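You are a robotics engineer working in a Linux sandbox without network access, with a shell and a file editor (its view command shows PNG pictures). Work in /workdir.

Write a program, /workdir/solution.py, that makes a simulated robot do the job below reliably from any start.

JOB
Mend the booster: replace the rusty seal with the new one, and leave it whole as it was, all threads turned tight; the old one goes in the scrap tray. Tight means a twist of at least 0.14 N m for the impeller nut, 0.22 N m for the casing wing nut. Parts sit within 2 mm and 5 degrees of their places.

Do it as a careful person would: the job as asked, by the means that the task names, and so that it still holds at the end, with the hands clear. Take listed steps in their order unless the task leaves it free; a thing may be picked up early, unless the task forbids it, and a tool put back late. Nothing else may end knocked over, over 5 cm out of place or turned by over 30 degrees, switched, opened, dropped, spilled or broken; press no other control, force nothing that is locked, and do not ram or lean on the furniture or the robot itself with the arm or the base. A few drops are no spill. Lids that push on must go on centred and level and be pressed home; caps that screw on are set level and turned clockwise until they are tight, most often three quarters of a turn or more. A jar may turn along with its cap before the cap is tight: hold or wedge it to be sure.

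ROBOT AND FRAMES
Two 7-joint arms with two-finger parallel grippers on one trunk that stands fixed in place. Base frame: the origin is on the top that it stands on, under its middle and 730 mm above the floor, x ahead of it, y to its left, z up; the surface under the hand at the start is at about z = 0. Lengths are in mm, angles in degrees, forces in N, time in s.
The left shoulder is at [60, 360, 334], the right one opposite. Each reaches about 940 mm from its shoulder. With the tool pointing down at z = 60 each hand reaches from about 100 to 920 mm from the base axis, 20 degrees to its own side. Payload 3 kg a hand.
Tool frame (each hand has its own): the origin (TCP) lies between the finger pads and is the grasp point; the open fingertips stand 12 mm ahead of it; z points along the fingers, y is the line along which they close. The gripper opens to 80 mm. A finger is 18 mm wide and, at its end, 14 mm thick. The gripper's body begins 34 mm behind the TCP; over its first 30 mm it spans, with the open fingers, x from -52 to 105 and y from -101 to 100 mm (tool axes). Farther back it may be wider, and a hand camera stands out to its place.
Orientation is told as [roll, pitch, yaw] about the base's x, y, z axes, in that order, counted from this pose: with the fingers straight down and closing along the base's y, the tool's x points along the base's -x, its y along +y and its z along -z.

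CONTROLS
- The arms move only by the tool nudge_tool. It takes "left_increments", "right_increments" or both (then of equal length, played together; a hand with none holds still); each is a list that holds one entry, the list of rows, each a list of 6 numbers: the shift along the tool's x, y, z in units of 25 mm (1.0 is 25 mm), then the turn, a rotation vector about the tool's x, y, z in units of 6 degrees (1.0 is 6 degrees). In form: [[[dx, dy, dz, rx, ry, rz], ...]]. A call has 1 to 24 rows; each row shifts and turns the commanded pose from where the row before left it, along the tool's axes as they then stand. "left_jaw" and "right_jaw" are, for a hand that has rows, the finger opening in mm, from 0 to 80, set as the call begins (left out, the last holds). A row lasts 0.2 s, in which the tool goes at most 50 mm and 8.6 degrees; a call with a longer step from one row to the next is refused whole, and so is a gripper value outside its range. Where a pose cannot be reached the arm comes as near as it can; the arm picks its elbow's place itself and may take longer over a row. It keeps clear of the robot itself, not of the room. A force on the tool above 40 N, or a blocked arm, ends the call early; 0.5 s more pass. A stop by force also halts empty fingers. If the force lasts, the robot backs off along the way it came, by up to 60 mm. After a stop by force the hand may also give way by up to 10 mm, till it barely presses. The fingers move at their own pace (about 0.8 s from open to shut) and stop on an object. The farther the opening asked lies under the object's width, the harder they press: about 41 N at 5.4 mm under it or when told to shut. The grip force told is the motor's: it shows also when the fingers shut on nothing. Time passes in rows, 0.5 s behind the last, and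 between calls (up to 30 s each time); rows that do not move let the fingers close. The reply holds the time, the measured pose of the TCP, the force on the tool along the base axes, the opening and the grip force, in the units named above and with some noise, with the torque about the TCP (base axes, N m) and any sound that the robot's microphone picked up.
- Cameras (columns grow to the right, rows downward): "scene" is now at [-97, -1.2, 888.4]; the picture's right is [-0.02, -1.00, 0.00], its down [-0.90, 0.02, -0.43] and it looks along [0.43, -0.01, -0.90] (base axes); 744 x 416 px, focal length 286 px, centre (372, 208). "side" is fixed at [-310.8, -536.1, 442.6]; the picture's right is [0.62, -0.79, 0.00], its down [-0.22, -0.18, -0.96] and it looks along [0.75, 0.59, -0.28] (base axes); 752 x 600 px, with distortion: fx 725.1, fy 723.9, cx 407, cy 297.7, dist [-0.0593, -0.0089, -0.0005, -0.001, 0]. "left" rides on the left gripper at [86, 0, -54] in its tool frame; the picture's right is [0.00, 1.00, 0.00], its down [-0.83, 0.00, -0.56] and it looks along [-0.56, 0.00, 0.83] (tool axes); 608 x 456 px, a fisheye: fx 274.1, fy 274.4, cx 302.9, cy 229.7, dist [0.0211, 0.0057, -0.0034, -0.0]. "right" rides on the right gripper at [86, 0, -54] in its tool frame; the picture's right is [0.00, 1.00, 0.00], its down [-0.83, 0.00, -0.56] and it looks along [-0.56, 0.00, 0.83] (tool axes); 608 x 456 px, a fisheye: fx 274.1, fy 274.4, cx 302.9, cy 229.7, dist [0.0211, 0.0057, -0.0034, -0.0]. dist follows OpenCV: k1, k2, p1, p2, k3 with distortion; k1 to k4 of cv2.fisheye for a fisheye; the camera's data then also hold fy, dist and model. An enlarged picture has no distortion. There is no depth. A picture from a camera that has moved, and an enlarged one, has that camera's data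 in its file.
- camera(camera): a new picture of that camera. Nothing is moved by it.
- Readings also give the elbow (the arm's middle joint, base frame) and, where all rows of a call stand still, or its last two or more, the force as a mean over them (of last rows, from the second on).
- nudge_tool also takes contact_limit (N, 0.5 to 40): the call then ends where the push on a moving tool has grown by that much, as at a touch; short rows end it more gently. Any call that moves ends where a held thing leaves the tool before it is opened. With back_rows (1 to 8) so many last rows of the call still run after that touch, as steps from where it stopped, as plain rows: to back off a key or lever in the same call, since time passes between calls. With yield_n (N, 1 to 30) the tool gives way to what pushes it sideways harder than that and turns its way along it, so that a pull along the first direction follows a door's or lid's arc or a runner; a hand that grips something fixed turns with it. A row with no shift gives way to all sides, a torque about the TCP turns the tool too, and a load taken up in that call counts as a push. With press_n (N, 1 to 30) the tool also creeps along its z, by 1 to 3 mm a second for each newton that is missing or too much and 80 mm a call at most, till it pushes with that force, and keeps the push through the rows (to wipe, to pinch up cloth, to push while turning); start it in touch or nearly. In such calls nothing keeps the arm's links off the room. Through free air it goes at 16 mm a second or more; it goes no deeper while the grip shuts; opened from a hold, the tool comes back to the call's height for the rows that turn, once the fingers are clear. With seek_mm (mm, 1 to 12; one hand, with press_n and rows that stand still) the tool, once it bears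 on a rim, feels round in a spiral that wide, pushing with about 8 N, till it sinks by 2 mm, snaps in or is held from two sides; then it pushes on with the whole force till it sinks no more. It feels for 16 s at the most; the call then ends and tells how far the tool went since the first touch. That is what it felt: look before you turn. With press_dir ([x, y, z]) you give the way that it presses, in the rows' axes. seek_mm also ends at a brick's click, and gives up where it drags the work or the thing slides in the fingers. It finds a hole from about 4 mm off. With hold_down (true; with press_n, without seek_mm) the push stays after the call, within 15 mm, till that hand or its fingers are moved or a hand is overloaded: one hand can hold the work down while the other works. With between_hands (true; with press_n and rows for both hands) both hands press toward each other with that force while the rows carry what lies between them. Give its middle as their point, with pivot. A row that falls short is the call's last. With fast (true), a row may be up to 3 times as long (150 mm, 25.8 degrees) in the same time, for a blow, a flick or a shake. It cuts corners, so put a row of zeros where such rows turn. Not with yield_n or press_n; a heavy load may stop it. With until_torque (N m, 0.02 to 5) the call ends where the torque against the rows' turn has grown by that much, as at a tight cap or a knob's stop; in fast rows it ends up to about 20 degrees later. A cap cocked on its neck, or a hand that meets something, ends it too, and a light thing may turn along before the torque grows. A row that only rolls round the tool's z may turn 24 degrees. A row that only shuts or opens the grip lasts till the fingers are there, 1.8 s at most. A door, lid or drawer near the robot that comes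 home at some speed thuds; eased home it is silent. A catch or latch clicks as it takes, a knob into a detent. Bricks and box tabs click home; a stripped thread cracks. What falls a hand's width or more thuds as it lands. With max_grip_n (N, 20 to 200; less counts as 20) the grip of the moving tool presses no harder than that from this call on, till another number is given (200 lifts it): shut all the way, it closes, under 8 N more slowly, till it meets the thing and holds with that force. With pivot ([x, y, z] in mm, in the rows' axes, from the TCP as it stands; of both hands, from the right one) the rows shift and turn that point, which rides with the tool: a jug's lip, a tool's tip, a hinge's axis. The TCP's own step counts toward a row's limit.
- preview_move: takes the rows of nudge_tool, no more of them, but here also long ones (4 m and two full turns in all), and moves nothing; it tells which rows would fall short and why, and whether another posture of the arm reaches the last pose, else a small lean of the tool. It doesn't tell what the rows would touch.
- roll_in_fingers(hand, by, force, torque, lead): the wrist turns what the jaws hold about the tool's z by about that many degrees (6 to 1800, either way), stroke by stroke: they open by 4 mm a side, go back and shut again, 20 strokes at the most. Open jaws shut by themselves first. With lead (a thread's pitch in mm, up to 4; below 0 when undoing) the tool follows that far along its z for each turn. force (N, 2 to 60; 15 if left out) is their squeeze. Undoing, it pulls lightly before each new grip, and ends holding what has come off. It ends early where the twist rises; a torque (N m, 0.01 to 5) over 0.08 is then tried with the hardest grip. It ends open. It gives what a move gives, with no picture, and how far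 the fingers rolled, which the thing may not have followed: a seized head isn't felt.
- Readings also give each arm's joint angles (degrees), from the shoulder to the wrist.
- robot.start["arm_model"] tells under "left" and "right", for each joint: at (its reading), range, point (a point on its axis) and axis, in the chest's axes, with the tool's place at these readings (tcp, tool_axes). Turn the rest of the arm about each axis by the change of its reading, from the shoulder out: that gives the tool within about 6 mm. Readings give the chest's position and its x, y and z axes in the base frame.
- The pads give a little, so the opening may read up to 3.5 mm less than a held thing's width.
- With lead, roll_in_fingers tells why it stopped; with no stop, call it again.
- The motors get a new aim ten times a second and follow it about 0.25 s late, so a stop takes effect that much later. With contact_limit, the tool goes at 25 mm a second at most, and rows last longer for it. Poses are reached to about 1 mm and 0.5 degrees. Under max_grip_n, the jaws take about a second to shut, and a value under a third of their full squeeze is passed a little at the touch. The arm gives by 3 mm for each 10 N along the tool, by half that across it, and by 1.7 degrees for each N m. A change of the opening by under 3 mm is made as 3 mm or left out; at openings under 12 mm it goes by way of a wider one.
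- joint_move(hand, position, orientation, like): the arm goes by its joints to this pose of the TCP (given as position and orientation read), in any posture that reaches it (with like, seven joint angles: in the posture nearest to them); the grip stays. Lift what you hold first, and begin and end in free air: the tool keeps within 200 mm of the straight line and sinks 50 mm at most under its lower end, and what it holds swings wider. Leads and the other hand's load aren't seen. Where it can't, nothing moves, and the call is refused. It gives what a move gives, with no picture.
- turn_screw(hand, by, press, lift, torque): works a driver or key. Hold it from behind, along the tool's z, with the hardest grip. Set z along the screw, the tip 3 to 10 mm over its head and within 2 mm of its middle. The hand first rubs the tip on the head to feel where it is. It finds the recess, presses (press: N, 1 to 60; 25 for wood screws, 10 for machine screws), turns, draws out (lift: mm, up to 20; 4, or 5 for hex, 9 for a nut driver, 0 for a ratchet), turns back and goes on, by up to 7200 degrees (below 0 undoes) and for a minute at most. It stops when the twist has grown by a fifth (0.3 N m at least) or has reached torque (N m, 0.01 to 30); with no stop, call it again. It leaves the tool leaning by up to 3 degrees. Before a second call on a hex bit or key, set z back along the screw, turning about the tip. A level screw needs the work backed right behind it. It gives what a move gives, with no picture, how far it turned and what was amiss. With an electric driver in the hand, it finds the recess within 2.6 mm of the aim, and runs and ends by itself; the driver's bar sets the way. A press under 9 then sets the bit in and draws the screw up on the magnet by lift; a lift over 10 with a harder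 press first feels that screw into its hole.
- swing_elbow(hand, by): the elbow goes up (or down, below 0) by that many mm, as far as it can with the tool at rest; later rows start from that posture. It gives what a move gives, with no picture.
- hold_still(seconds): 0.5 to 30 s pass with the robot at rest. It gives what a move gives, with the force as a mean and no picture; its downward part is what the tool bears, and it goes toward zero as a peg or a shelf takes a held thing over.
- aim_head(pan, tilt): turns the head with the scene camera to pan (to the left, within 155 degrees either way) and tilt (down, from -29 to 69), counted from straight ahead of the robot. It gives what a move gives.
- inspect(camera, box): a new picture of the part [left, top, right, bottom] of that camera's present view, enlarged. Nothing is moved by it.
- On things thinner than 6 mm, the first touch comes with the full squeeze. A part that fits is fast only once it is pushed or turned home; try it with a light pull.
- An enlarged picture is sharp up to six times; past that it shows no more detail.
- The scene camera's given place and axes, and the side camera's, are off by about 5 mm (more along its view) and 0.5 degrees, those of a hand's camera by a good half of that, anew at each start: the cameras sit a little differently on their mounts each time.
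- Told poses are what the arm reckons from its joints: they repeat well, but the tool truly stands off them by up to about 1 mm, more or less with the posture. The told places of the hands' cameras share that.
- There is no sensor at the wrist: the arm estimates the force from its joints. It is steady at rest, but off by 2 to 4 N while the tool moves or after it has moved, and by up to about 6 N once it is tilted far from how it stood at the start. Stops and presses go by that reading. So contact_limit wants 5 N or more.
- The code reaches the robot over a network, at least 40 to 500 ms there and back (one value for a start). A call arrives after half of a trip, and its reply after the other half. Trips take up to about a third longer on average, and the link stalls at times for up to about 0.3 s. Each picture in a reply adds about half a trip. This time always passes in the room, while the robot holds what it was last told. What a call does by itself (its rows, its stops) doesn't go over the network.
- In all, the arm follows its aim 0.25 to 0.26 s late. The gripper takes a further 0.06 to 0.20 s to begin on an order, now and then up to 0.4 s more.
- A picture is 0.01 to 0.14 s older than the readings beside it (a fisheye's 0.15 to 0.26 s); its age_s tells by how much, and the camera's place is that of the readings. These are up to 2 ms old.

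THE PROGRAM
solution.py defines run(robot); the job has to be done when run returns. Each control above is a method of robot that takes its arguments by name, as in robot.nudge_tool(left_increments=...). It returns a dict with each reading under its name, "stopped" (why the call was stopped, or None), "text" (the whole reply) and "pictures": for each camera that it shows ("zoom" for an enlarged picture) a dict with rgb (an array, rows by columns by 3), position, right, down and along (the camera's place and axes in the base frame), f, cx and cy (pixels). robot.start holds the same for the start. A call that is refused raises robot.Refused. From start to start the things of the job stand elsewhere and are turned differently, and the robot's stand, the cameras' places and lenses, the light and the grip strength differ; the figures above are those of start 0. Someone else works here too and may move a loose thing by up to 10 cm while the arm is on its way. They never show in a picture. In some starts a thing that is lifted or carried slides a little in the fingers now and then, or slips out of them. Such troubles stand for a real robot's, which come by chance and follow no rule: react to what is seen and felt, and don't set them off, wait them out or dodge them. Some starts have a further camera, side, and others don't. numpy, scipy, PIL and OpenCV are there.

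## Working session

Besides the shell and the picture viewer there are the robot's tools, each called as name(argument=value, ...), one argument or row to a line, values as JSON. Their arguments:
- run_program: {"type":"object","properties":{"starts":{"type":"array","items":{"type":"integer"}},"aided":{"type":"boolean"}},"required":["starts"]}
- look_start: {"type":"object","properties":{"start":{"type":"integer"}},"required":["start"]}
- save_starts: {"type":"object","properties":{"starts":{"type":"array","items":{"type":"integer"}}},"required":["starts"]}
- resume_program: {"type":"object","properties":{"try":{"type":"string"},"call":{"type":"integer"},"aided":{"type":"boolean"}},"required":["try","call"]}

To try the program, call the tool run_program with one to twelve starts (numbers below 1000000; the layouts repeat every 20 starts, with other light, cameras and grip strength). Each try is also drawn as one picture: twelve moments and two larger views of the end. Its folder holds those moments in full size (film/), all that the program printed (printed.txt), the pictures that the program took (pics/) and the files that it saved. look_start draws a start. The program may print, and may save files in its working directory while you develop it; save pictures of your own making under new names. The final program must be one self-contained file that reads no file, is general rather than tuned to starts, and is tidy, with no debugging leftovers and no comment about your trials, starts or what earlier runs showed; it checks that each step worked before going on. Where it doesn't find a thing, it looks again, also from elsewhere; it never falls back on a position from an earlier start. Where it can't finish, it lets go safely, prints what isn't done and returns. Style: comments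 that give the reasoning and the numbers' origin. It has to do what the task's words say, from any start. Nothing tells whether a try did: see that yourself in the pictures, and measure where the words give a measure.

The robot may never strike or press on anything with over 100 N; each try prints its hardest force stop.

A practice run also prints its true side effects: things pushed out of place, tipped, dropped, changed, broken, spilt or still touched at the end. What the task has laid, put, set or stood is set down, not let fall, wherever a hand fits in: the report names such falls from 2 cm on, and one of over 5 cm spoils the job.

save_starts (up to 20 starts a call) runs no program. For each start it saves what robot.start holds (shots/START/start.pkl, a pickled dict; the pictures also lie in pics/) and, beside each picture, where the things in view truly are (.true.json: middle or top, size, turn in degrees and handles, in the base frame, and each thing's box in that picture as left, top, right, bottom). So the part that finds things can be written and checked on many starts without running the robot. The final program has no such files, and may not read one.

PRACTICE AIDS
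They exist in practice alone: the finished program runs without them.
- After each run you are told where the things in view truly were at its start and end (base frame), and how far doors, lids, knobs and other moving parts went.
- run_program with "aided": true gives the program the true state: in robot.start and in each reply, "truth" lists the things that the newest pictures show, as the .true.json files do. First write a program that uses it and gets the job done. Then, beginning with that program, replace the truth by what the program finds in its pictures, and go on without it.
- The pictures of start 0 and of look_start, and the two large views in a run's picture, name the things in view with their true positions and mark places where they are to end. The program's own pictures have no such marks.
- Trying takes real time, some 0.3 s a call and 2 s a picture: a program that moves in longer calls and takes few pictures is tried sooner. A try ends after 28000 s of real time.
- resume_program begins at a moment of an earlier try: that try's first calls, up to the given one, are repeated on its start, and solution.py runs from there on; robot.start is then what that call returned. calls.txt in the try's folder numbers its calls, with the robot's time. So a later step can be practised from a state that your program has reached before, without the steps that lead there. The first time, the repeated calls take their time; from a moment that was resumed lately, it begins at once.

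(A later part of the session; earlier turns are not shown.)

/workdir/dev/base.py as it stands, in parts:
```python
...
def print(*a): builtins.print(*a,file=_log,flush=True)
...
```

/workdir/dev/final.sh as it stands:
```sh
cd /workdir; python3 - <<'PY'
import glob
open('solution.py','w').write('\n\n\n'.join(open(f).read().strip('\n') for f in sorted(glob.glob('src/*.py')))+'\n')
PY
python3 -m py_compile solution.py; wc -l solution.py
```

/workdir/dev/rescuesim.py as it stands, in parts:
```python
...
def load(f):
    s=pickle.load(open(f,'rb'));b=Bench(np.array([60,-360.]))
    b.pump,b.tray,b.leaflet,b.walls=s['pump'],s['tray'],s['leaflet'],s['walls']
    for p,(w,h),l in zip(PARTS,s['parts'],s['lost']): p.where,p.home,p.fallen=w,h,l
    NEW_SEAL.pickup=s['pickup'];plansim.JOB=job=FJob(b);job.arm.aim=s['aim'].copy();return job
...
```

run_program(
  starts=[518,519,520,521,522,523,524,525,526,527,528,529],
)

```text
start 518: the program ran to its end; ended at 1602 s after 955 calls; force stops 0; side effects: none; picture: runs/094_start518/film.png
truly, at the start (base frame, mm): new seal middle [103.0, 55.0, 8.0], turned 4.0 degrees; blue booster casing middle [243.0, -10.0, 116.0], turned -90.0 degrees; impeller nut middle [255.0, -10.0, 125.0], turned -90.0 degrees; casing wing nut middle [255.0, 48.0, 137.0], turned -90.0 degrees; casing wing nut middle [255.0, -68.0, 137.0], turned -90.0 degrees; scrap tray top [235.0, -210.0, 4.0], turned -90.0 degrees; booster pump leaflet middle [538.0, -27.0, 133.0], turned -82.0 degrees
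truly, at the end (base frame, mm): new seal middle [255.0, -10.0, 90.0], turned -88.0 degrees; blue booster casing middle [243.0, -10.0, 116.0], turned -90.0 degrees; impeller nut middle [255.0, -10.0, 125.0], turned 73.0 degrees; casing wing nut middle [255.0, 48.0, 137.0], turned -11.0 degrees; casing wing nut middle [255.0, -68.0, 137.0], turned 20.0 degrees; rusty seal middle [246.0, -209.0, 12.0], turned 15.0 degrees; scrap tray top [235.0, -210.0, 4.0], turned -90.0 degrees; scrap tray middle [235.0, -210.0, 13.0], turned -90.0 degrees; booster pump leaflet middle [538.0, -27.0, 133.0], turned -82.0 degrees
The booster is mended.

start 519: the program ran to its end; ended at 1672 s after 914 calls; force stops 1, the hardest at 40 N; side effects: none; picture: runs/094_start519/film.png
truly, at the start (base frame, mm): new seal middle [406.0, 152.0, 8.0], turned -45.0 degrees; blue booster casing middle [294.0, 40.0, 116.0], turned -90.0 degrees; impeller nut middle [305.0, 40.0, 125.0], turned -90.0 degrees; casing wing nut middle [305.0, 98.0, 137.0], turned -90.0 degrees; casing wing nut middle [305.0, -18.0, 137.0], turned -90.0 degrees; scrap tray top [339.0, -108.0, 4.0], turned 69.0 degrees; booster pump leaflet middle [563.0, 102.0, 133.0], turned -96.0 degrees; scrap tray middle [339.0, -108.0, 13.0], turned 69.0 degrees
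truly, at the end (base frame, mm): new seal middle [305.0, 40.0, 90.0], turned 31.0 degrees; blue booster casing middle [294.0, 40.0, 116.0], turned -90.0 degrees; impeller nut middle [305.0, 40.0, 125.0], turned 71.0 degrees; casing wing nut middle [305.0, 98.0, 137.0], turned -22.0 degrees; casing wing nut middle [305.0, -18.0, 137.0], turned 27.0 degrees; rusty seal middle [339.0, -108.0, 12.0], turned -100.0 degrees; scrap tray top [339.0, -108.0, 4.0], turned 69.0 degrees; scrap tray middle [339.0, -108.0, 13.0], turned 69.0 degrees; booster pump leaflet middle [563.0, 102.0, 133.0], turned -96.0 degrees
Trying again: the rusty seal slipped out of the fingers.
The booster is mended.

start 520: the program ran to its end; ended at 681 s after 371 calls; force stops 0; side effects: none; picture: runs/094_start520/film.png
truly, at the start (base frame, mm): new seal middle [329.0, 146.0, 8.0], turned -34.0 degrees; blue booster casing middle [293.0, 40.0, 116.0], turned -90.0 degrees; impeller nut middle [305.0, 40.0, 125.0], turned -90.0 degrees; casing wing nut middle [305.0, 98.0, 137.0], turned -90.0 degrees; casing wing nut middle [305.0, -18.0, 137.0], turned -90.0 degrees; scrap tray top [281.0, -105.0, 4.0], turned 35.0 degrees; booster pump leaflet middle [537.0, 45.0, 133.0], turned -99.0 degrees
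truly, at the end (base frame, mm): new seal middle [405.0, -374.0, 8.0], turned 146.0 degrees; white seal spacer middle [331.0, -182.0, 5.0], turned 150.0 degrees; closed pump impeller middle [540.0, -301.0, 6.0], turned -150.0 degrees; blue booster casing middle [414.0, -282.0, 34.0], turned -20.0 degrees; impeller nut middle [211.0, -31.0, 7.0], turned -100.0 degrees; casing wing nut middle [152.0, -47.0, 10.0], turned -80.0 degrees; casing wing nut middle [494.0, -361.0, 10.0], turned -87.0 degrees; rusty seal middle [282.0, -104.0, 12.0], turned -84.0 degrees; scrap tray top [281.0, -105.0, 4.0], turned 35.0 degrees; yellow pole coil middle [314.0, -564.0, 20.0], turned 0.0 degrees; red pole coil middle [246.0, -564.0, 20.0], turned -5.0 degrees; cream cooling fan middle [425.0, -585.0, 10.0], turned -90.0 degrees; yellow pole coil middle [314.0, -626.0, 20.0], turned 5.0 degrees; red pole coil middle [246.0, -626.0, 20.0], turned 0.0 degrees; yellow pole coil middle [314.0, -688.0, 20.0], turned -5.0 degrees; red pole coil middle [246.0, -688.0, 20.0], turned 5.0 degrees
Stopped: the new seal isn't to be seen anywhere.
Not done: put on the new seal, put on the spacer, put on the impeller, put on the impeller nut, tighten the impeller nut, put on the casing, put on the right wing nut, put on the left wing nut, tighten the wing nuts, check the scrap tray.

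start 521: the program ran to its end; ended at 1555 s after 974 calls; force stops 0; side effects: none; picture: runs/094_start521/film.png
truly, at the start (base frame, mm): new seal middle [380.0, -133.0, 8.0], turned 30.0 degrees; blue booster casing middle [293.0, -10.0, 116.0], turned -90.0 degrees; casing wing nut middle [305.0, 48.0, 137.0], turned -90.0 degrees; casing wing nut middle [305.0, -68.0, 137.0], turned -90.0 degrees; scrap tray top [285.0, -210.0, 4.0], turned -90.0 degrees; booster pump leaflet middle [581.0, 29.0, 133.0], turned -96.0 degrees
truly, at the end (base frame, mm): new seal middle [305.0, -10.0, 90.0], turned -4.0 degrees; blue booster casing middle [294.0, -10.0, 116.0], turned -90.0 degrees; impeller nut middle [305.0, -10.0, 125.0], turned 57.0 degrees; casing wing nut middle [305.0, 48.0, 137.0], turned -26.0 degrees; casing wing nut middle [305.0, -68.0, 137.0], turned 29.0 degrees; rusty seal middle [288.0, -209.0, 12.0], turned 0.0 degrees; scrap tray top [285.0, -210.0, 4.0], turned -90.0 degrees; scrap tray middle [285.0, -210.0, 13.0], turned -90.0 degrees; booster pump leaflet middle [581.0, 29.0, 133.0], turned -96.0 degrees
Trying again: the right wing nut slipped out of the fingers.
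The booster is mended.

start 522: the program ran to its end; ended at 1779 s after 1139 calls; force stops 1, the hardest at 40 N; side effects: none; picture: runs/094_start522/film.png
truly, at the start (base frame, mm): new seal middle [169.0, 206.0, 8.0], turned 99.0 degrees; blue booster casing middle [293.0, 40.0, 116.0], turned -90.0 degrees; casing wing nut middle [305.0, 98.0, 137.0], turned -90.0 degrees; casing wing nut middle [305.0, -18.0, 137.0], turned -90.0 degrees; scrap tray top [285.0, -160.0, 4.0], turned -90.0 degrees; booster pump leaflet middle [586.0, -82.0, 133.0], turned -85.0 degrees
truly, at the end (base frame, mm): new seal middle [305.0, 40.0, 90.0], turned 60.0 degrees; blue booster casing middle [293.0, 40.0, 116.0], turned -91.0 degrees; casing wing nut middle [305.0, 98.0, 137.0], turned -54.0 degrees; casing wing nut middle [305.0, -18.0, 137.0], turned 104.0 degrees; rusty seal middle [296.0, -161.0, 12.0], turned -151.0 degrees; scrap tray top [285.0, -160.0, 4.0], turned -90.0 degrees; scrap tray middle [285.0, -160.0, 13.0], turned -90.0 degrees; booster pump leaflet middle [586.0, -82.0, 133.0], turned -85.0 degrees
Trying again: the right wing nut slipped out of the fingers.
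Trying again: the rusty seal slipped out of the fingers.
Trying again: the casing has slid in the fingers.
The booster is mended.

start 523: the program ran to its end; ended at 1621 s after 921 calls; force stops 0; side effects: none; picture: runs/094_start523/film.png
truly, at the start (base frame, mm): new seal middle [279.0, 171.0, 8.0], turned 50.0 degrees; blue booster casing middle [243.0, -10.0, 116.0], turned -90.0 degrees; impeller nut middle [255.0, -10.0, 125.0], turned -90.0 degrees; casing wing nut middle [255.0, 48.0, 137.0], turned -90.0 degrees; casing wing nut middle [255.0, -68.0, 137.0], turned -90.0 degrees; scrap tray top [235.0, -210.0, 4.0], turned -90.0 degrees; booster pump leaflet middle [495.0, 82.0, 133.0], turned -110.0 degrees
truly, at the end (base frame, mm): new seal middle [255.0, -10.0, 90.0], turned 21.0 degrees; blue booster casing middle [243.0, -10.0, 116.0], turned -90.0 degrees; impeller nut middle [255.0, -10.0, 125.0], turned 69.0 degrees; casing wing nut middle [255.0, 48.0, 137.0], turned -12.0 degrees; casing wing nut middle [255.0, -68.0, 137.0], turned 22.0 degrees; rusty seal middle [244.0, -208.0, 12.0], turned 14.0 degrees; scrap tray top [235.0, -210.0, 4.0], turned -90.0 degrees; scrap tray middle [235.0, -210.0, 13.0], turned -90.0 degrees; booster pump leaflet middle [495.0, 82.0, 133.0], turned -110.0 degrees
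The booster is mended.

start 524: the program ran to its end; ended at 1563 s after 1020 calls; force stops 0; side effects: none; picture: runs/094_start524/film.png
truly, at the start (base frame, mm): new seal middle [143.0, 265.0, 8.0], turned 28.0 degrees; blue booster casing middle [293.0, 40.0, 116.0], turned -90.0 degrees; impeller nut middle [305.0, 40.0, 125.0], turned -90.0 degrees; casing wing nut middle [305.0, 98.0, 137.0], turned -90.0 degrees; casing wing nut middle [305.0, -18.0, 137.0], turned -90.0 degrees; scrap tray top [285.0, -160.0, 4.0], turned -90.0 degrees; booster pump leaflet middle [545.0, 5.0, 133.0], turned -95.0 degrees; scrap tray middle [285.0, -160.0, 13.0], turned -90.0 degrees
truly, at the end (base frame, mm): new seal middle [305.0, 40.0, 90.0], turned 8.0 degrees; blue booster casing middle [294.0, 40.0, 116.0], turned -90.0 degrees; impeller nut middle [305.0, 40.0, 125.0], turned 75.0 degrees; casing wing nut middle [305.0, 98.0, 137.0], turned -7.0 degrees; casing wing nut middle [305.0, -18.0, 137.0], turned 23.0 degrees; rusty seal middle [295.0, -151.0, 12.0], turned -150.0 degrees; scrap tray top [285.0, -160.0, 4.0], turned -90.0 degrees; scrap tray middle [285.0, -160.0, 13.0], turned -90.0 degrees; booster pump leaflet middle [545.0, 5.0, 133.0], turned -95.0 degrees
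Trying again: the impeller slipped out of the fingers.
The booster is mended.

start 525: the program ran to its end; ended at 1456 s after 946 calls; force stops 0; side effects: none; picture: runs/094_start525/film.png
truly, at the start (base frame, mm): new seal middle [183.0, 200.0, 8.0], turned 169.0 degrees; blue booster casing middle [243.0, 90.0, 116.0], turned -90.0 degrees; impeller nut middle [255.0, 90.0, 125.0], turned -90.0 degrees; casing wing nut middle [255.0, 148.0, 137.0], turned -90.0 degrees; casing wing nut middle [255.0, 32.0, 137.0], turned -90.0 degrees; scrap tray top [303.0, -55.0, 4.0], turned 18.0 degrees; booster pump leaflet middle [527.0, 169.0, 133.0], turned -82.0 degrees; scrap tray middle [303.0, -55.0, 13.0], turned 18.0 degrees
truly, at the end (base frame, mm): new seal middle [255.0, 90.0, 90.0], turned -85.0 degrees; blue booster casing middle [244.0, 90.0, 116.0], turned -90.0 degrees; casing wing nut middle [255.0, 148.0, 137.0], turned -15.0 degrees; casing wing nut middle [255.0, 32.0, 137.0], turned 46.0 degrees; rusty seal middle [304.0, -56.0, 12.0], turned -88.0 degrees; scrap tray top [303.0, -55.0, 4.0], turned 18.0 degrees; scrap tray middle [303.0, -55.0, 13.0], turned 18.0 degrees; booster pump leaflet middle [527.0, 169.0, 133.0], turned -82.0 degrees
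The booster is mended.

start 526: the program ran to its end; ended at 1469 s after 954 calls; force stops 0; side effects: none; picture: runs/094_start526/film.png
truly, at the start (base frame, mm): new seal middle [276.0, 75.0, 8.0], turned 51.0 degrees; blue booster casing middle [293.0, -60.0, 116.0], turned -90.0 degrees; impeller nut middle [305.0, -60.0, 125.0], turned -90.0 degrees; casing wing nut middle [305.0, -2.0, 137.0], turned -90.0 degrees; casing wing nut middle [305.0, -118.0, 137.0], turned -90.0 degrees; scrap tray top [188.0, -80.0, 4.0], turned 82.0 degrees; booster pump leaflet middle [596.0, 4.0, 133.0], turned -90.0 degrees
truly, at the end (base frame, mm): new seal middle [305.0, -60.0, 90.0], turned -9.0 degrees; blue booster casing middle [293.0, -60.0, 116.0], turned -91.0 degrees; impeller nut middle [305.0, -60.0, 125.0], turned 55.0 degrees; casing wing nut middle [305.0, -2.0, 137.0], turned -68.0 degrees; casing wing nut middle [305.0, -118.0, 137.0], turned -119.0 degrees; rusty seal middle [187.0, -79.0, 12.0], turned -39.0 degrees; scrap tray top [188.0, -80.0, 4.0], turned 82.0 degrees; scrap tray middle [188.0, -80.0, 13.0], turned 82.0 degrees
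The booster is mended.

start 527: the program ran to its end; ended at 1520 s after 1123 calls; force stops 0; side effects: none; picture: runs/094_start527/film.png
truly, at the start (base frame, mm): new seal middle [116.0, 212.0, 8.0], turned -98.0 degrees; blue booster casing middle [194.0, 90.0, 116.0], turned -90.0 degrees; casing wing nut middle [205.0, 148.0, 137.0], turned -90.0 degrees; casing wing nut middle [205.0, 32.0, 137.0], turned -90.0 degrees; scrap tray top [208.0, -55.0, 4.0], turned -126.0 degrees; booster pump leaflet middle [483.0, -28.0, 133.0], turned -93.0 degrees
truly, at the end (base frame, mm): new seal middle [205.0, 90.0, 90.0], turned -104.0 degrees; blue booster casing middle [194.0, 90.0, 116.0], turned -90.0 degrees; casing wing nut middle [205.0, 148.0, 137.0], turned 6.0 degrees; casing wing nut middle [205.0, 32.0, 137.0], turned 50.0 degrees; rusty seal middle [210.0, -55.0, 12.0], turned -66.0 degrees; scrap tray top [208.0, -55.0, 4.0], turned -126.0 degrees; scrap tray middle [208.0, -55.0, 13.0], turned -126.0 degrees; booster pump leaflet middle [483.0, -28.0, 133.0], turned -93.0 degrees
The booster is mended.

start 528: the program ran to its end; ended at 1464 s after 952 calls; force stops 0; side effects: none; picture: runs/094_start528/film.png
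truly, at the start (base frame, mm): new seal middle [146.0, -10.0, 8.0], turned 149.0 degrees; blue booster casing middle [293.0, 40.0, 116.0], turned -90.0 degrees; casing wing nut middle [305.0, 98.0, 137.0], turned -90.0 degrees; casing wing nut middle [305.0, -18.0, 137.0], turned -90.0 degrees; scrap tray top [327.0, -103.0, 4.0], turned 70.0 degrees; booster pump leaflet middle [584.0, 97.0, 133.0], turned -83.0 degrees
truly, at the end (base frame, mm): new seal middle [305.0, 40.0, 90.0], turned 102.0 degrees; blue booster casing middle [293.0, 40.0, 116.0], turned -90.0 degrees; casing wing nut middle [305.0, 98.0, 137.0], turned -14.0 degrees; casing wing nut middle [305.0, -18.0, 137.0], turned 34.0 degrees; rusty seal middle [328.0, -104.0, 12.0], turned -94.0 degrees; scrap tray top [327.0, -103.0, 4.0], turned 70.0 degrees; scrap tray middle [327.0, -103.0, 13.0], turned 70.0 degrees; booster pump leaflet middle [584.0, 97.0, 133.0], turned -83.0 degrees
Trying again: the left wing nut slipped out of the fingers.
The booster is mended.

start 529: the program ran to its end; ended at 1579 s after 935 calls; force stops 0; side effects: none; picture: runs/094_start529/film.png
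truly, at the start (base frame, mm): new seal middle [253.0, 170.0, 8.0], turned -162.0 degrees; blue booster casing middle [243.0, 40.0, 116.0], turned -90.0 degrees; casing wing nut middle [255.0, 98.0, 137.0], turned -90.0 degrees; casing wing nut middle [255.0, -18.0, 137.0], turned -90.0 degrees; scrap tray top [253.0, -102.0, 4.0], turned 93.0 degrees; booster pump leaflet middle [546.0, -22.0, 133.0], turned -89.0 degrees
truly, at the end (base frame, mm): new seal middle [255.0, 40.0, 90.0], turned 158.0 degrees; blue booster casing middle [243.0, 40.0, 116.0], turned -90.0 degrees; impeller nut middle [255.0, 40.0, 125.0], turned 61.0 degrees; casing wing nut middle [255.0, 98.0, 137.0], turned -33.0 degrees; casing wing nut middle [255.0, -18.0, 137.0], turned 44.0 degrees; rusty seal middle [254.0, -102.0, 12.0], turned -88.0 degrees; scrap tray top [253.0, -102.0, 4.0], turned 93.0 degrees; scrap tray middle [253.0, -102.0, 13.0], turned 93.0 degrees; booster pump leaflet middle [546.0, -22.0, 133.0], turned -89.0 degrees
The booster is mended.
```

```bash
cd /workdir; cmp solution.py dev/bak/solution_v15.py && echo v15; python3 - <<'EOF'
import glob,json,os,numpy as np
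fs=sorted(glob.glob('/workdir/runs/094_start520/pics/*.json'),key=lambda f:int(os.path.basename(f).split('_')[0]))
print(len(fs))
for f in fs[-50:]:
    d=json.load(open(f)); p=np.array(d['position']); 
    import cv2
    h,w=cv2.imread(f[:-5]+'.png').shape[:2]
    a=np.array(d['along'])+np.array(d['right'])*(w/2-d['cx'])/d['f']+np.array(d['down'])*(h/2-d['cy'])/d['f']
    print(os.path.basename(f)[:-5], np.round(p), np.round(p-a*(p[2]-8)/a[2])[:2], round(d['f']))
EOF
```

```text
v15
34
000_left [505. 241. 477.] [818. 245.] 274
000_scene [-94.  -8. 891.] [372. -61.] 272
000_side [-356. -475.  421.] [750. 554.] 798
000_right [ 483. -202.  464.] [ 792. -199.] 274
005_scene [-96.  -0. 889.] [335.  -0.] 272
008_right [290. -40. 315.] [287. 166.] 274
009_zoom [290. -40. 315.] [292.  82.] 471
011_zoom [308. -45. 233.] [310. 202.] 307
014_zoom [223.  39. 233.] [468.  39.] 307
018_zoom [394.  41. 233.] [144.  40.] 307
020_zoom [308.  10. 245.] [313. 100.] 237
023_zoom [263. -61. 270.] [394. 148.] 460
025_zoom [353. -61. 270.] [222. 148.] 462
031_zoom [ 280. -193.  270.] [ 287. -123.] 280
036_zoom [370. 215. 269.] [326. 145.] 1940
056_zoom [ 76. -88. 270.] [146. -51.] 1759
061_zoom [305.  14. 234.] [311. 247.] 790
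130_zoom [ 540. -434.  268.] [ 501. -363.] 1749
134_zoom [ 305. -102.  234.] [311. 132.] 786
195_zoom [ 463. -344.  270.] [ 431. -282.] 768
201_zoom [220.  42. 238.] [451.  26.] 237
229_zoom [136. -73. 270.] [206. -35.] 2157
233_zoom [306. -44. 219.] [309. 171.] 1012
295_zoom [ 582. -373.  271.] [ 547. -304.] 1419
299_zoom [305. -43. 215.] [311. 151.] 652
322_zoom [ 330. -265.  270.] [ 333. -185.] 2164
326_zoom [305. -44. 214.] [309. 123.] 1192
349_zoom [306. -44. 216.] [309. 107.] 1168
361_zoom [ 282. -189.  224.] [ 361. -137.] 172
376_zoom [ 282. -188.  270.] [ 288. -117.] 280
377_zoom [ 282. -188.  270.] [ 287. -108.] 1104
382_zoom [374. 222. 270.] [329. 153.] 1937
392_zoom [ 404. -461.  271.] [ 408. -381.] 1996
398_zoom [392. 252.  79.] [329. 150.] 1470
```

View /workdir/runs/094_start520/film.png

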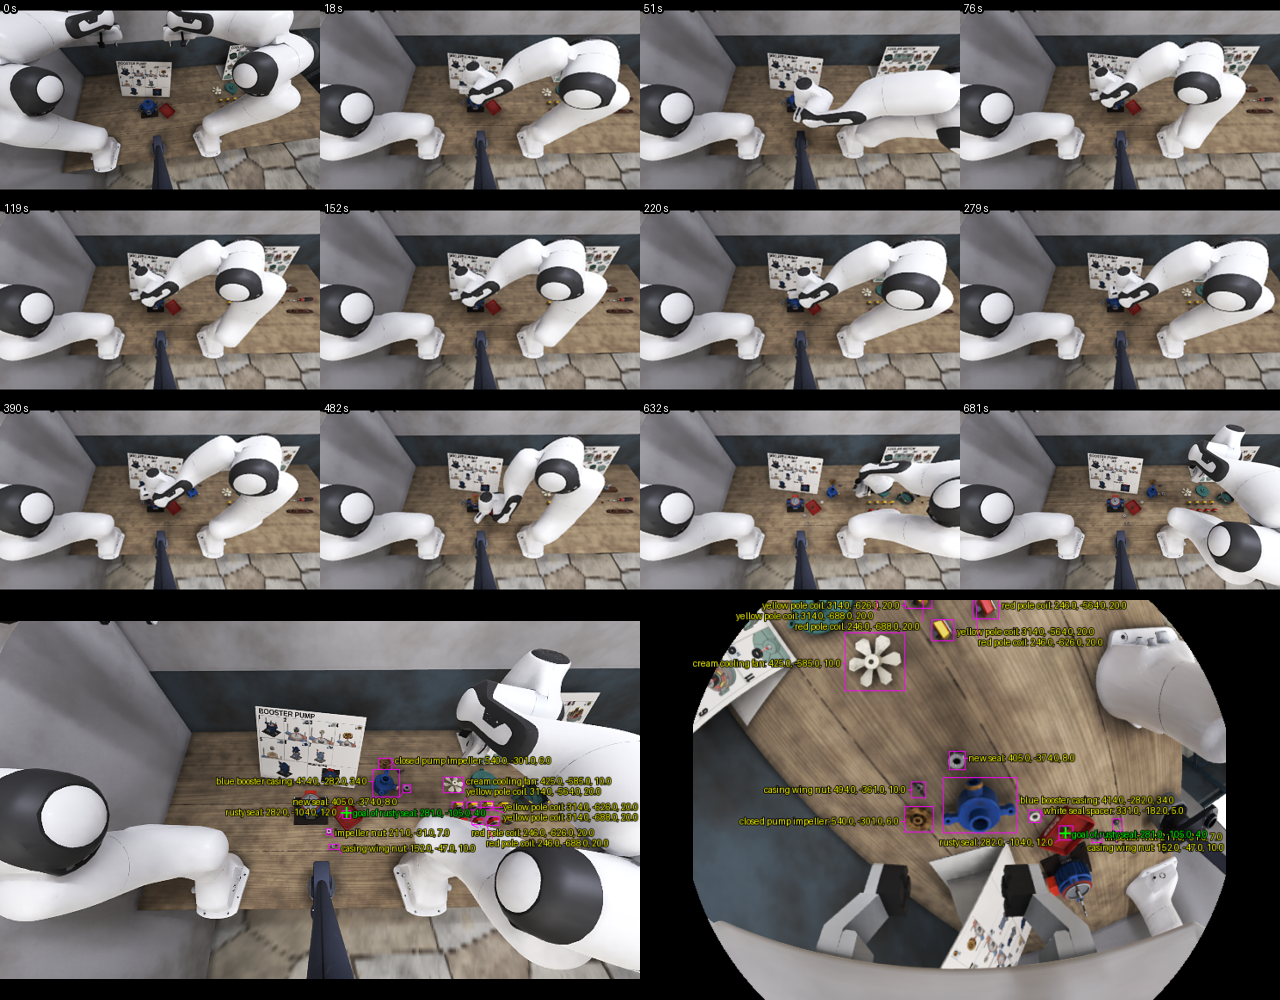

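```bash
cd /workdir && tail -32 runs/094_start520/calls.txt | awk '{printf "%s:%s:%s ", $1,$2,substr($4,1,5)}'; echo; cat src/20_arm.py; cat > solution.py <<'EOF'
def run(robot):
    s = robot.start
    print({k: s.get(k) for k in ('right_position', 'right_orientation', 'right_ft_force', 'right_elbow', 'right_opening', 'right_joint angles', 'stopped')})
EOF
```

```text
340:601.1:previ 341:601.2:previ 342:601.4:previ 343:606.4:nudge 344:607.4:swing 345:607.5:inspe 346:607.8:previ 347:613.0:nudge 348:614.5:nudge 349:615.9:nudge 350:617.4:nudge 351:617.5:inspe 352:619.3:nudge 353:620.3:nudge 354:621.4:nudge 355:623.2:nudge 356:625.0:nudge 357:626.6:nudge 358:626.8:previ 359:632.2:nudge 360:633.6:nudge 361:634.9:swing 362:636.3:nudge 363:637.2:swing 364:638.7:nudge 365:640.1:nudge 366:641.1:swing 367:643.3:nudge 368:645.8:nudge 369:647.0:nudge 370:648.3:nudge 371:680.7:nudge 
# ------------------------------------------------------------------ the arms

DOWN = np.diag([-1.0, 1.0, -1.0])  # tool axes at roll = pitch = yaw = 0
FINGERTIP = 12.4  # the fingertips' lead over the TCP
WRIST = 207.0  # from the TCP back to the wrist's bend, by the arm's model
FOLDED = 305.0  # with the wrist nearer to its shoulder, seen from above, the elbow swings out and down
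STRETCHED = 785.0  # the farthest that the wrist gets with the hand pointing down
TRAVEL = 215.0  # TCP height at which the empty hand passes over the pump, even with its casing askew
STILL = [[0.0] * 6]  # a row that doesn't move
SWING, ROLL = 7.5, 23.0  # a row may turn by 8.6, or by 24 if only about the fingers' own axis


def tool_axes(yaw, lean=0.0):
    """Tool axes as columns. A positive lean moves the wrist toward the camera's side."""
    return spin(yaw) @ DOWN @ Rotation.from_euler('y', -lean, degrees=True).as_matrix()


def pose(point, z, yaw, lean=0.0):
    return np.array([point[0], point[1], z, yaw, lean], float)


def backed(target, distance):
    """The pose drawn back along its own fingers."""
    return target - np.append(tool_axes(*target[3:])[:, 2] * distance, [0, 0])


def aloft(target, height=TRAVEL):
    """The pose drawn back to that height, or straight up if the fingers lie too flat for that."""
    rise = max(height - target[2], 0)
    if abs(target[4]) > 42:
        return target + [0, 0, rise, 0, 0]
    return backed(target, rise / math.cos(math.radians(target[4])))


def between(start, targets, step, turn=SWING):
    """Poses from `start` through the targets, at most `step` mm and `turn` degrees apart."""
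    poses = []
    for target in targets:
        change = target - start
        count = math.ceil(max(np.linalg.norm(change[:3]) / step, np.linalg.norm(change[3:]) / turn))
        poses += [start + change * (i + 1) / count for i in range(count)]
        start = target
    return poses or [start]


class Arm:
    """One arm. Rows are relative to a commanded pose that can't be read, so it is tracked in `aim`."""

    def __init__(self, robot, side):
        self.robot, self.side = robot, side
        self.shoulder = np.array(robot.start['arm_model'][side]['point'][0][:2])
        self.read(robot.start)
        self.rebase()

    def read(self, reply):
        self.position = np.array(reply[self.side + '_position'], float)
        angles = reply[self.side + '_orientation']
        self.axes = Rotation.from_euler('xyz', angles, degrees=True).as_matrix() @ DOWN
        self.force = np.array(reply[self.side + '_ft_force'], float)
        self.twist = reply[self.side + '_moment'][2]
        self.opening = reply[self.side + '_opening']
        self.elbow = np.array(reply[self.side + '_elbow'], float)
        self.joints = reply[self.side + '_joint angles']
        self.stop = reply['stopped'] or ''

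    def measured(self):
        """The hand's pose. Its yaw counts on past 180, as the last joint does."""
        closing = self.axes[:, 1]
        yaw = math.degrees(math.atan2(-closing[0], closing[1]))
        lean = -math.degrees(math.asin(self.axes[2, 0]))
        rough = bearing(self.shoulder, self.position) - self.joints[6]
        return np.array([*self.position, rough + wrap(yaw - rough), lean])

    def rebase(self):
        """Take the measured pose for the commanded one: true in free air and after a stop."""
        self.aim, self.aim_axes = self.measured(), self.axes

    def middle_yaw(self, point):
        """The hand's yaw over a point when the last joint is mid-range; it has 164 either way."""
        return bearing(self.shoulder, point) + 45

    def span(self, there):
        """From the shoulder to the wrist, seen from above."""
        return gap(backed(there, WRIST), self.shoulder)

    def can_lean(self, point, yaw, lean):
        """Low over the bench the wrist is about straight, so it can't lean toward the shoulder."""
        return not lean or abs(wrap(yaw + 180 * (lean > 0) - bearing(self.shoulder, point))) <= 140

    def unfolded(self, there):
        """The pose moved straight away from the shoulder, as far as the elbow needs to stay up."""
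        outward = spin(bearing(self.shoulder, backed(there, WRIST)))[:, 0]
        return there + [*outward * max(FOLDED + 3 - self.span(there), 0), 0, 0]

    def rows(self, poses):
        """The steps to these poses, in the robot's units of 25 mm and 6 degrees."""
        rows, axes, place = [], self.aim_axes, self.aim[:3]
        for there in poses:
            turned = tool_axes(*there[3:])
            turn = Rotation.from_matrix(axes.T @ turned).as_rotvec(degrees=True)
            rows.append([*(axes.T @ (there[:3] - place) / 25), *(turn / 6)])
            axes, place = turned, there[:3]
        return np.array(rows).tolist()

    def play(self, rows, jaw=None, **options):
        """Send rows, 24 to a call. False if they were cut short."""
        if jaw is not None:
            options[self.side + '_jaw'] = float(np.clip(jaw, 0, 80))
        for i in range(0, len(rows), 24):
            options[self.side + '_increments'] = [rows[i:i + 24]]
            reply = self.robot.nudge_tool(**options)
            self.read(reply)
            if 'out of reach' in reply['text'] and not self.stop:
                self.stop = 'out of reach'
            if "on the row's line" in self.stop:  # a touch; it is only ever sought straight ahead
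                ahead = self.aim_axes @ rows[i][:3] / np.linalg.norm(rows[i][:3])
                self.aim[:3] += ahead * (ahead @ (self.position - self.aim[:3]))
            elif self.stop:
                self.rebase()
            if self.stop:
                return False
        return True

    def go(self, *targets, step=40.0, rest=0, jaw=None, **options):
        """Move through the poses and stand for `rest` rows. False if stopped on the way."""
        rows = self.rows(between(self.aim, targets, step))
        arrived = self.play(rows + STILL * rest, jaw, **options)
        if arrived:
            self.aim, self.aim_axes = targets[-1].copy(), tool_axes(*targets[-1][3:])
        return arrived

    def twirl(self, *moves, jaw=None, lead_in=(), **options):
        """Make moves (rows, turn, rise) about and along the fingers' own axis. False if stopped."""
        rows = [[0.0, 0.0, -rise / count / 25, 0.0, 0.0, -turn / count / 6]
                for count, turn, rise in moves for _ in range(count)]
        arrived = self.play([*lead_in, *np.array(rows).tolist()], jaw, **options)
        if arrived:
            _, turn, rise = np.sum(moves, axis=0)
            self.aim = self.aim + [*(-rise * self.aim_axes[:, 2]), turn, 0]
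            self.aim_axes = self.aim_axes @ spin(-turn)
        return arrived

    def settle(self, target):
        """Go to a near pose in free air and take out the tracking's drift."""
        for _ in range(3):
            if not self.go(target, step=10, rest=1):
                return False
            self.trim(0.7)
            if np.abs(self.position - target[:3]).max() < 0.4:
                break
        return True

    def trim(self, gain):
        """In free air, put a share of the miss down to drift; the rest is the arm's scatter of 0.3 mm."""
        self.aim[:3] += gain * (self.position - self.aim[:3])

    def raised(self, rise):
        return self.aim + [0, 0, rise, 0, 0]

    def jaws(self, opening):
        self.play(STILL, opening)

    def raise_elbow(self):
        """Left to itself the elbow drifts sideways, and the forearm would sweep where it isn't expected."""
        aside = ((self.elbow[:2] - self.shoulder) @ spin(bearing(self.shoulder, self.position))[:2, :2])[1]
        if abs(aside) > 25:
            self.read(self.robot.swing_elbow(hand=self.side, by=200))

    def untwist(self):
        """With the upper arm upright, joints 1 and 3 can wind against each other unseen."""
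        turn = Rotation.from_matrix(tool_axes(*self.aim[3:]) @ DOWN).as_euler('xyz', degrees=True)
        for _ in range(3):
            if abs(self.joints[2]) < 75:
                return
            like = self.joints + np.sign(self.joints[2]) * np.array([60, 0, -60, 0, 0, 0, 0])
            try:
                self.read(self.robot.joint_move(hand=self.side, position=self.aim[:3].tolist(),
                                                orientation=turn.tolist(), like=like.tolist()))
            except self.robot.Refused:
                return  # a wound posture still works; it only leaves less range
            self.rebase()

    def can_reach(self, *targets):
        """The robot's own verdict on a way; it knows its joints, its trunk and the other arm."""
        poses = between(self.aim, targets, 10, 3)
        if not all(min(FOLDED, self.span(self.aim) - 1) <= self.span(there) <= STRETCHED for there in poses):
            return False
        picks = np.linspace(len(poses) - 1, 0, 24, endpoint=False)[::-1]  # one call's worth
        rows = self.rows(poses[round(i)] for i in picks)
        reply = self.robot.preview_move(**{self.side + '_increments': [rows]})
        return 'every row is in reach' in reply['text']
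```

resume_program(
  try="094_start520",
  call=370,
  aided=true,
)

```text
start 520: the program ran to its end; ended at 648 s after 0 calls; force stops 0; side effects: none; picture: runs/095_start520/film.png
truly, at the start (base frame, mm): new seal middle [329.0, 146.0, 8.0], turned -34.0 degrees; blue booster casing middle [293.0, 40.0, 116.0], turned -90.0 degrees; impeller nut middle [305.0, 40.0, 125.0], turned -90.0 degrees; casing wing nut middle [305.0, 98.0, 137.0], turned -90.0 degrees; casing wing nut middle [305.0, -18.0, 137.0], turned -90.0 degrees; scrap tray top [281.0, -105.0, 4.0], turned 35.0 degrees; booster pump leaflet middle [537.0, 45.0, 133.0], turned -99.0 degrees
truly, at the end (base frame, mm): new seal middle [405.0, -374.0, 8.0], turned 146.0 degrees; white seal spacer middle [331.0, -182.0, 5.0], turned 150.0 degrees; closed pump impeller middle [540.0, -301.0, 6.0], turned -150.0 degrees; blue booster casing middle [414.0, -282.0, 34.0], turned -20.0 degrees; impeller nut middle [211.0, -31.0, 7.0], turned -100.0 degrees; casing wing nut middle [152.0, -47.0, 10.0], turned -80.0 degrees; casing wing nut middle [494.0, -361.0, 10.0], turned -87.0 degrees; rusty seal middle [282.0, -104.0, 12.0], turned -84.0 degrees; scrap tray top [281.0, -105.0, 4.0], turned 35.0 degrees; yellow pole coil middle [314.0, -564.0, 20.0], turned 0.0 degrees; cream cooling fan middle [425.0, -585.0, 10.0], turned -90.0 degrees; scrap tray middle [281.0, -105.0, 13.0], turned 35.0 degrees; upper motor shield middle [435.0, -725.0, 13.0], turned -10.0 degrees
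{'right_position': [396.6, -386.7, 48.8], 'right_orientation': [-0.1, -23.7, 60.0], 'right_ft_force': [0.6, -1.0, -1.0], 'right_elbow': [199.1, -342.1, 629.0], 'right_opening': 42.1, 'right_joint angles': [21.0, 11.3, -23.5, 158.4, 92.0, 25.2, -151.1], 'stopped': None}
```

```bash
cd /workdir && cp dev/bak/solution_v15.py solution.py && python3 dev/lint.py; wc -l solution.py; ls src dev; cat dev/final.sh dev/mk.sh
```

```text
1972 solution.py
dev:
bak
base.py
devtools.py
ed.py
fall.py
final.sh
fstat.py
full.py
heights.py
lay.py
lint.py
map.py
mk.sh
mont.py
off.py
plansim.py
ps.sh
rescuesim.py
rm.sh
roommap.py
rs.sh
showfall.py
sl.sh
slips.py
spyjob.py
t10.py
t11.py
t12.py
t13.py
t20.py
t21.py
t30.py
t31.py
t32.py
t33.py
t34.py
t35.py
t37.py
t38.py
t39.py
t40.py
t41.py
t42.py
t43.py
t44.py
t45.py
t46.py
t47.py
t48.py
t49.py
t50.py
t51.py
t52.py
t53.py
t54.py
t55.py
t56.py
t57.py
t58.py
t59.py
t9.py
tw.py
tw2.py
tw3.py
wing.py

src:
10_head.py
20_arm.py
30_vision.py
40_parts.py
50_coarse.py
60_bench.py
70_hand.py
80_job.py
cd /workdir; python3 - <<'PY'
import glob
open('solution.py','w').write('\n\n\n'.join(open(f).read().strip('\n') for f in sorted(glob.glob('src/*.py')))+'\n')
PY
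python3 -m py_compile solution.py; wc -l solution.py
#!/bin/bash
# mk.sh test.py [state.pkl ...]   (the state whose aim is nearest to the resumed pose is used)
cd /workdir
T=$1; shift
{ cat src/*.py dev/devtools.py dev/spyjob.py
if [ -n "$1" ]; then python3 - "$@" <<'PY'
import sys,pickle,base64,zlib,numpy as np
S=[]
for f in sys.argv[1:]:
    s=pickle.load(open(f,'rb'))
    s['lens']=dict(s['lens']); s['lens']['rgb']=np.zeros(np.shape(s['lens']['rgb'])[:2]+(3,),np.uint8); S.append(s)
print('STATE = %r'%base64.b64encode(zlib.compress(pickle.dumps(S))).decode())
PY
fi
cat $T; } > solution.py; python3 -m py_compile solution.py && python3 -m pyflakes solution.py 2>/dev/null | head
```

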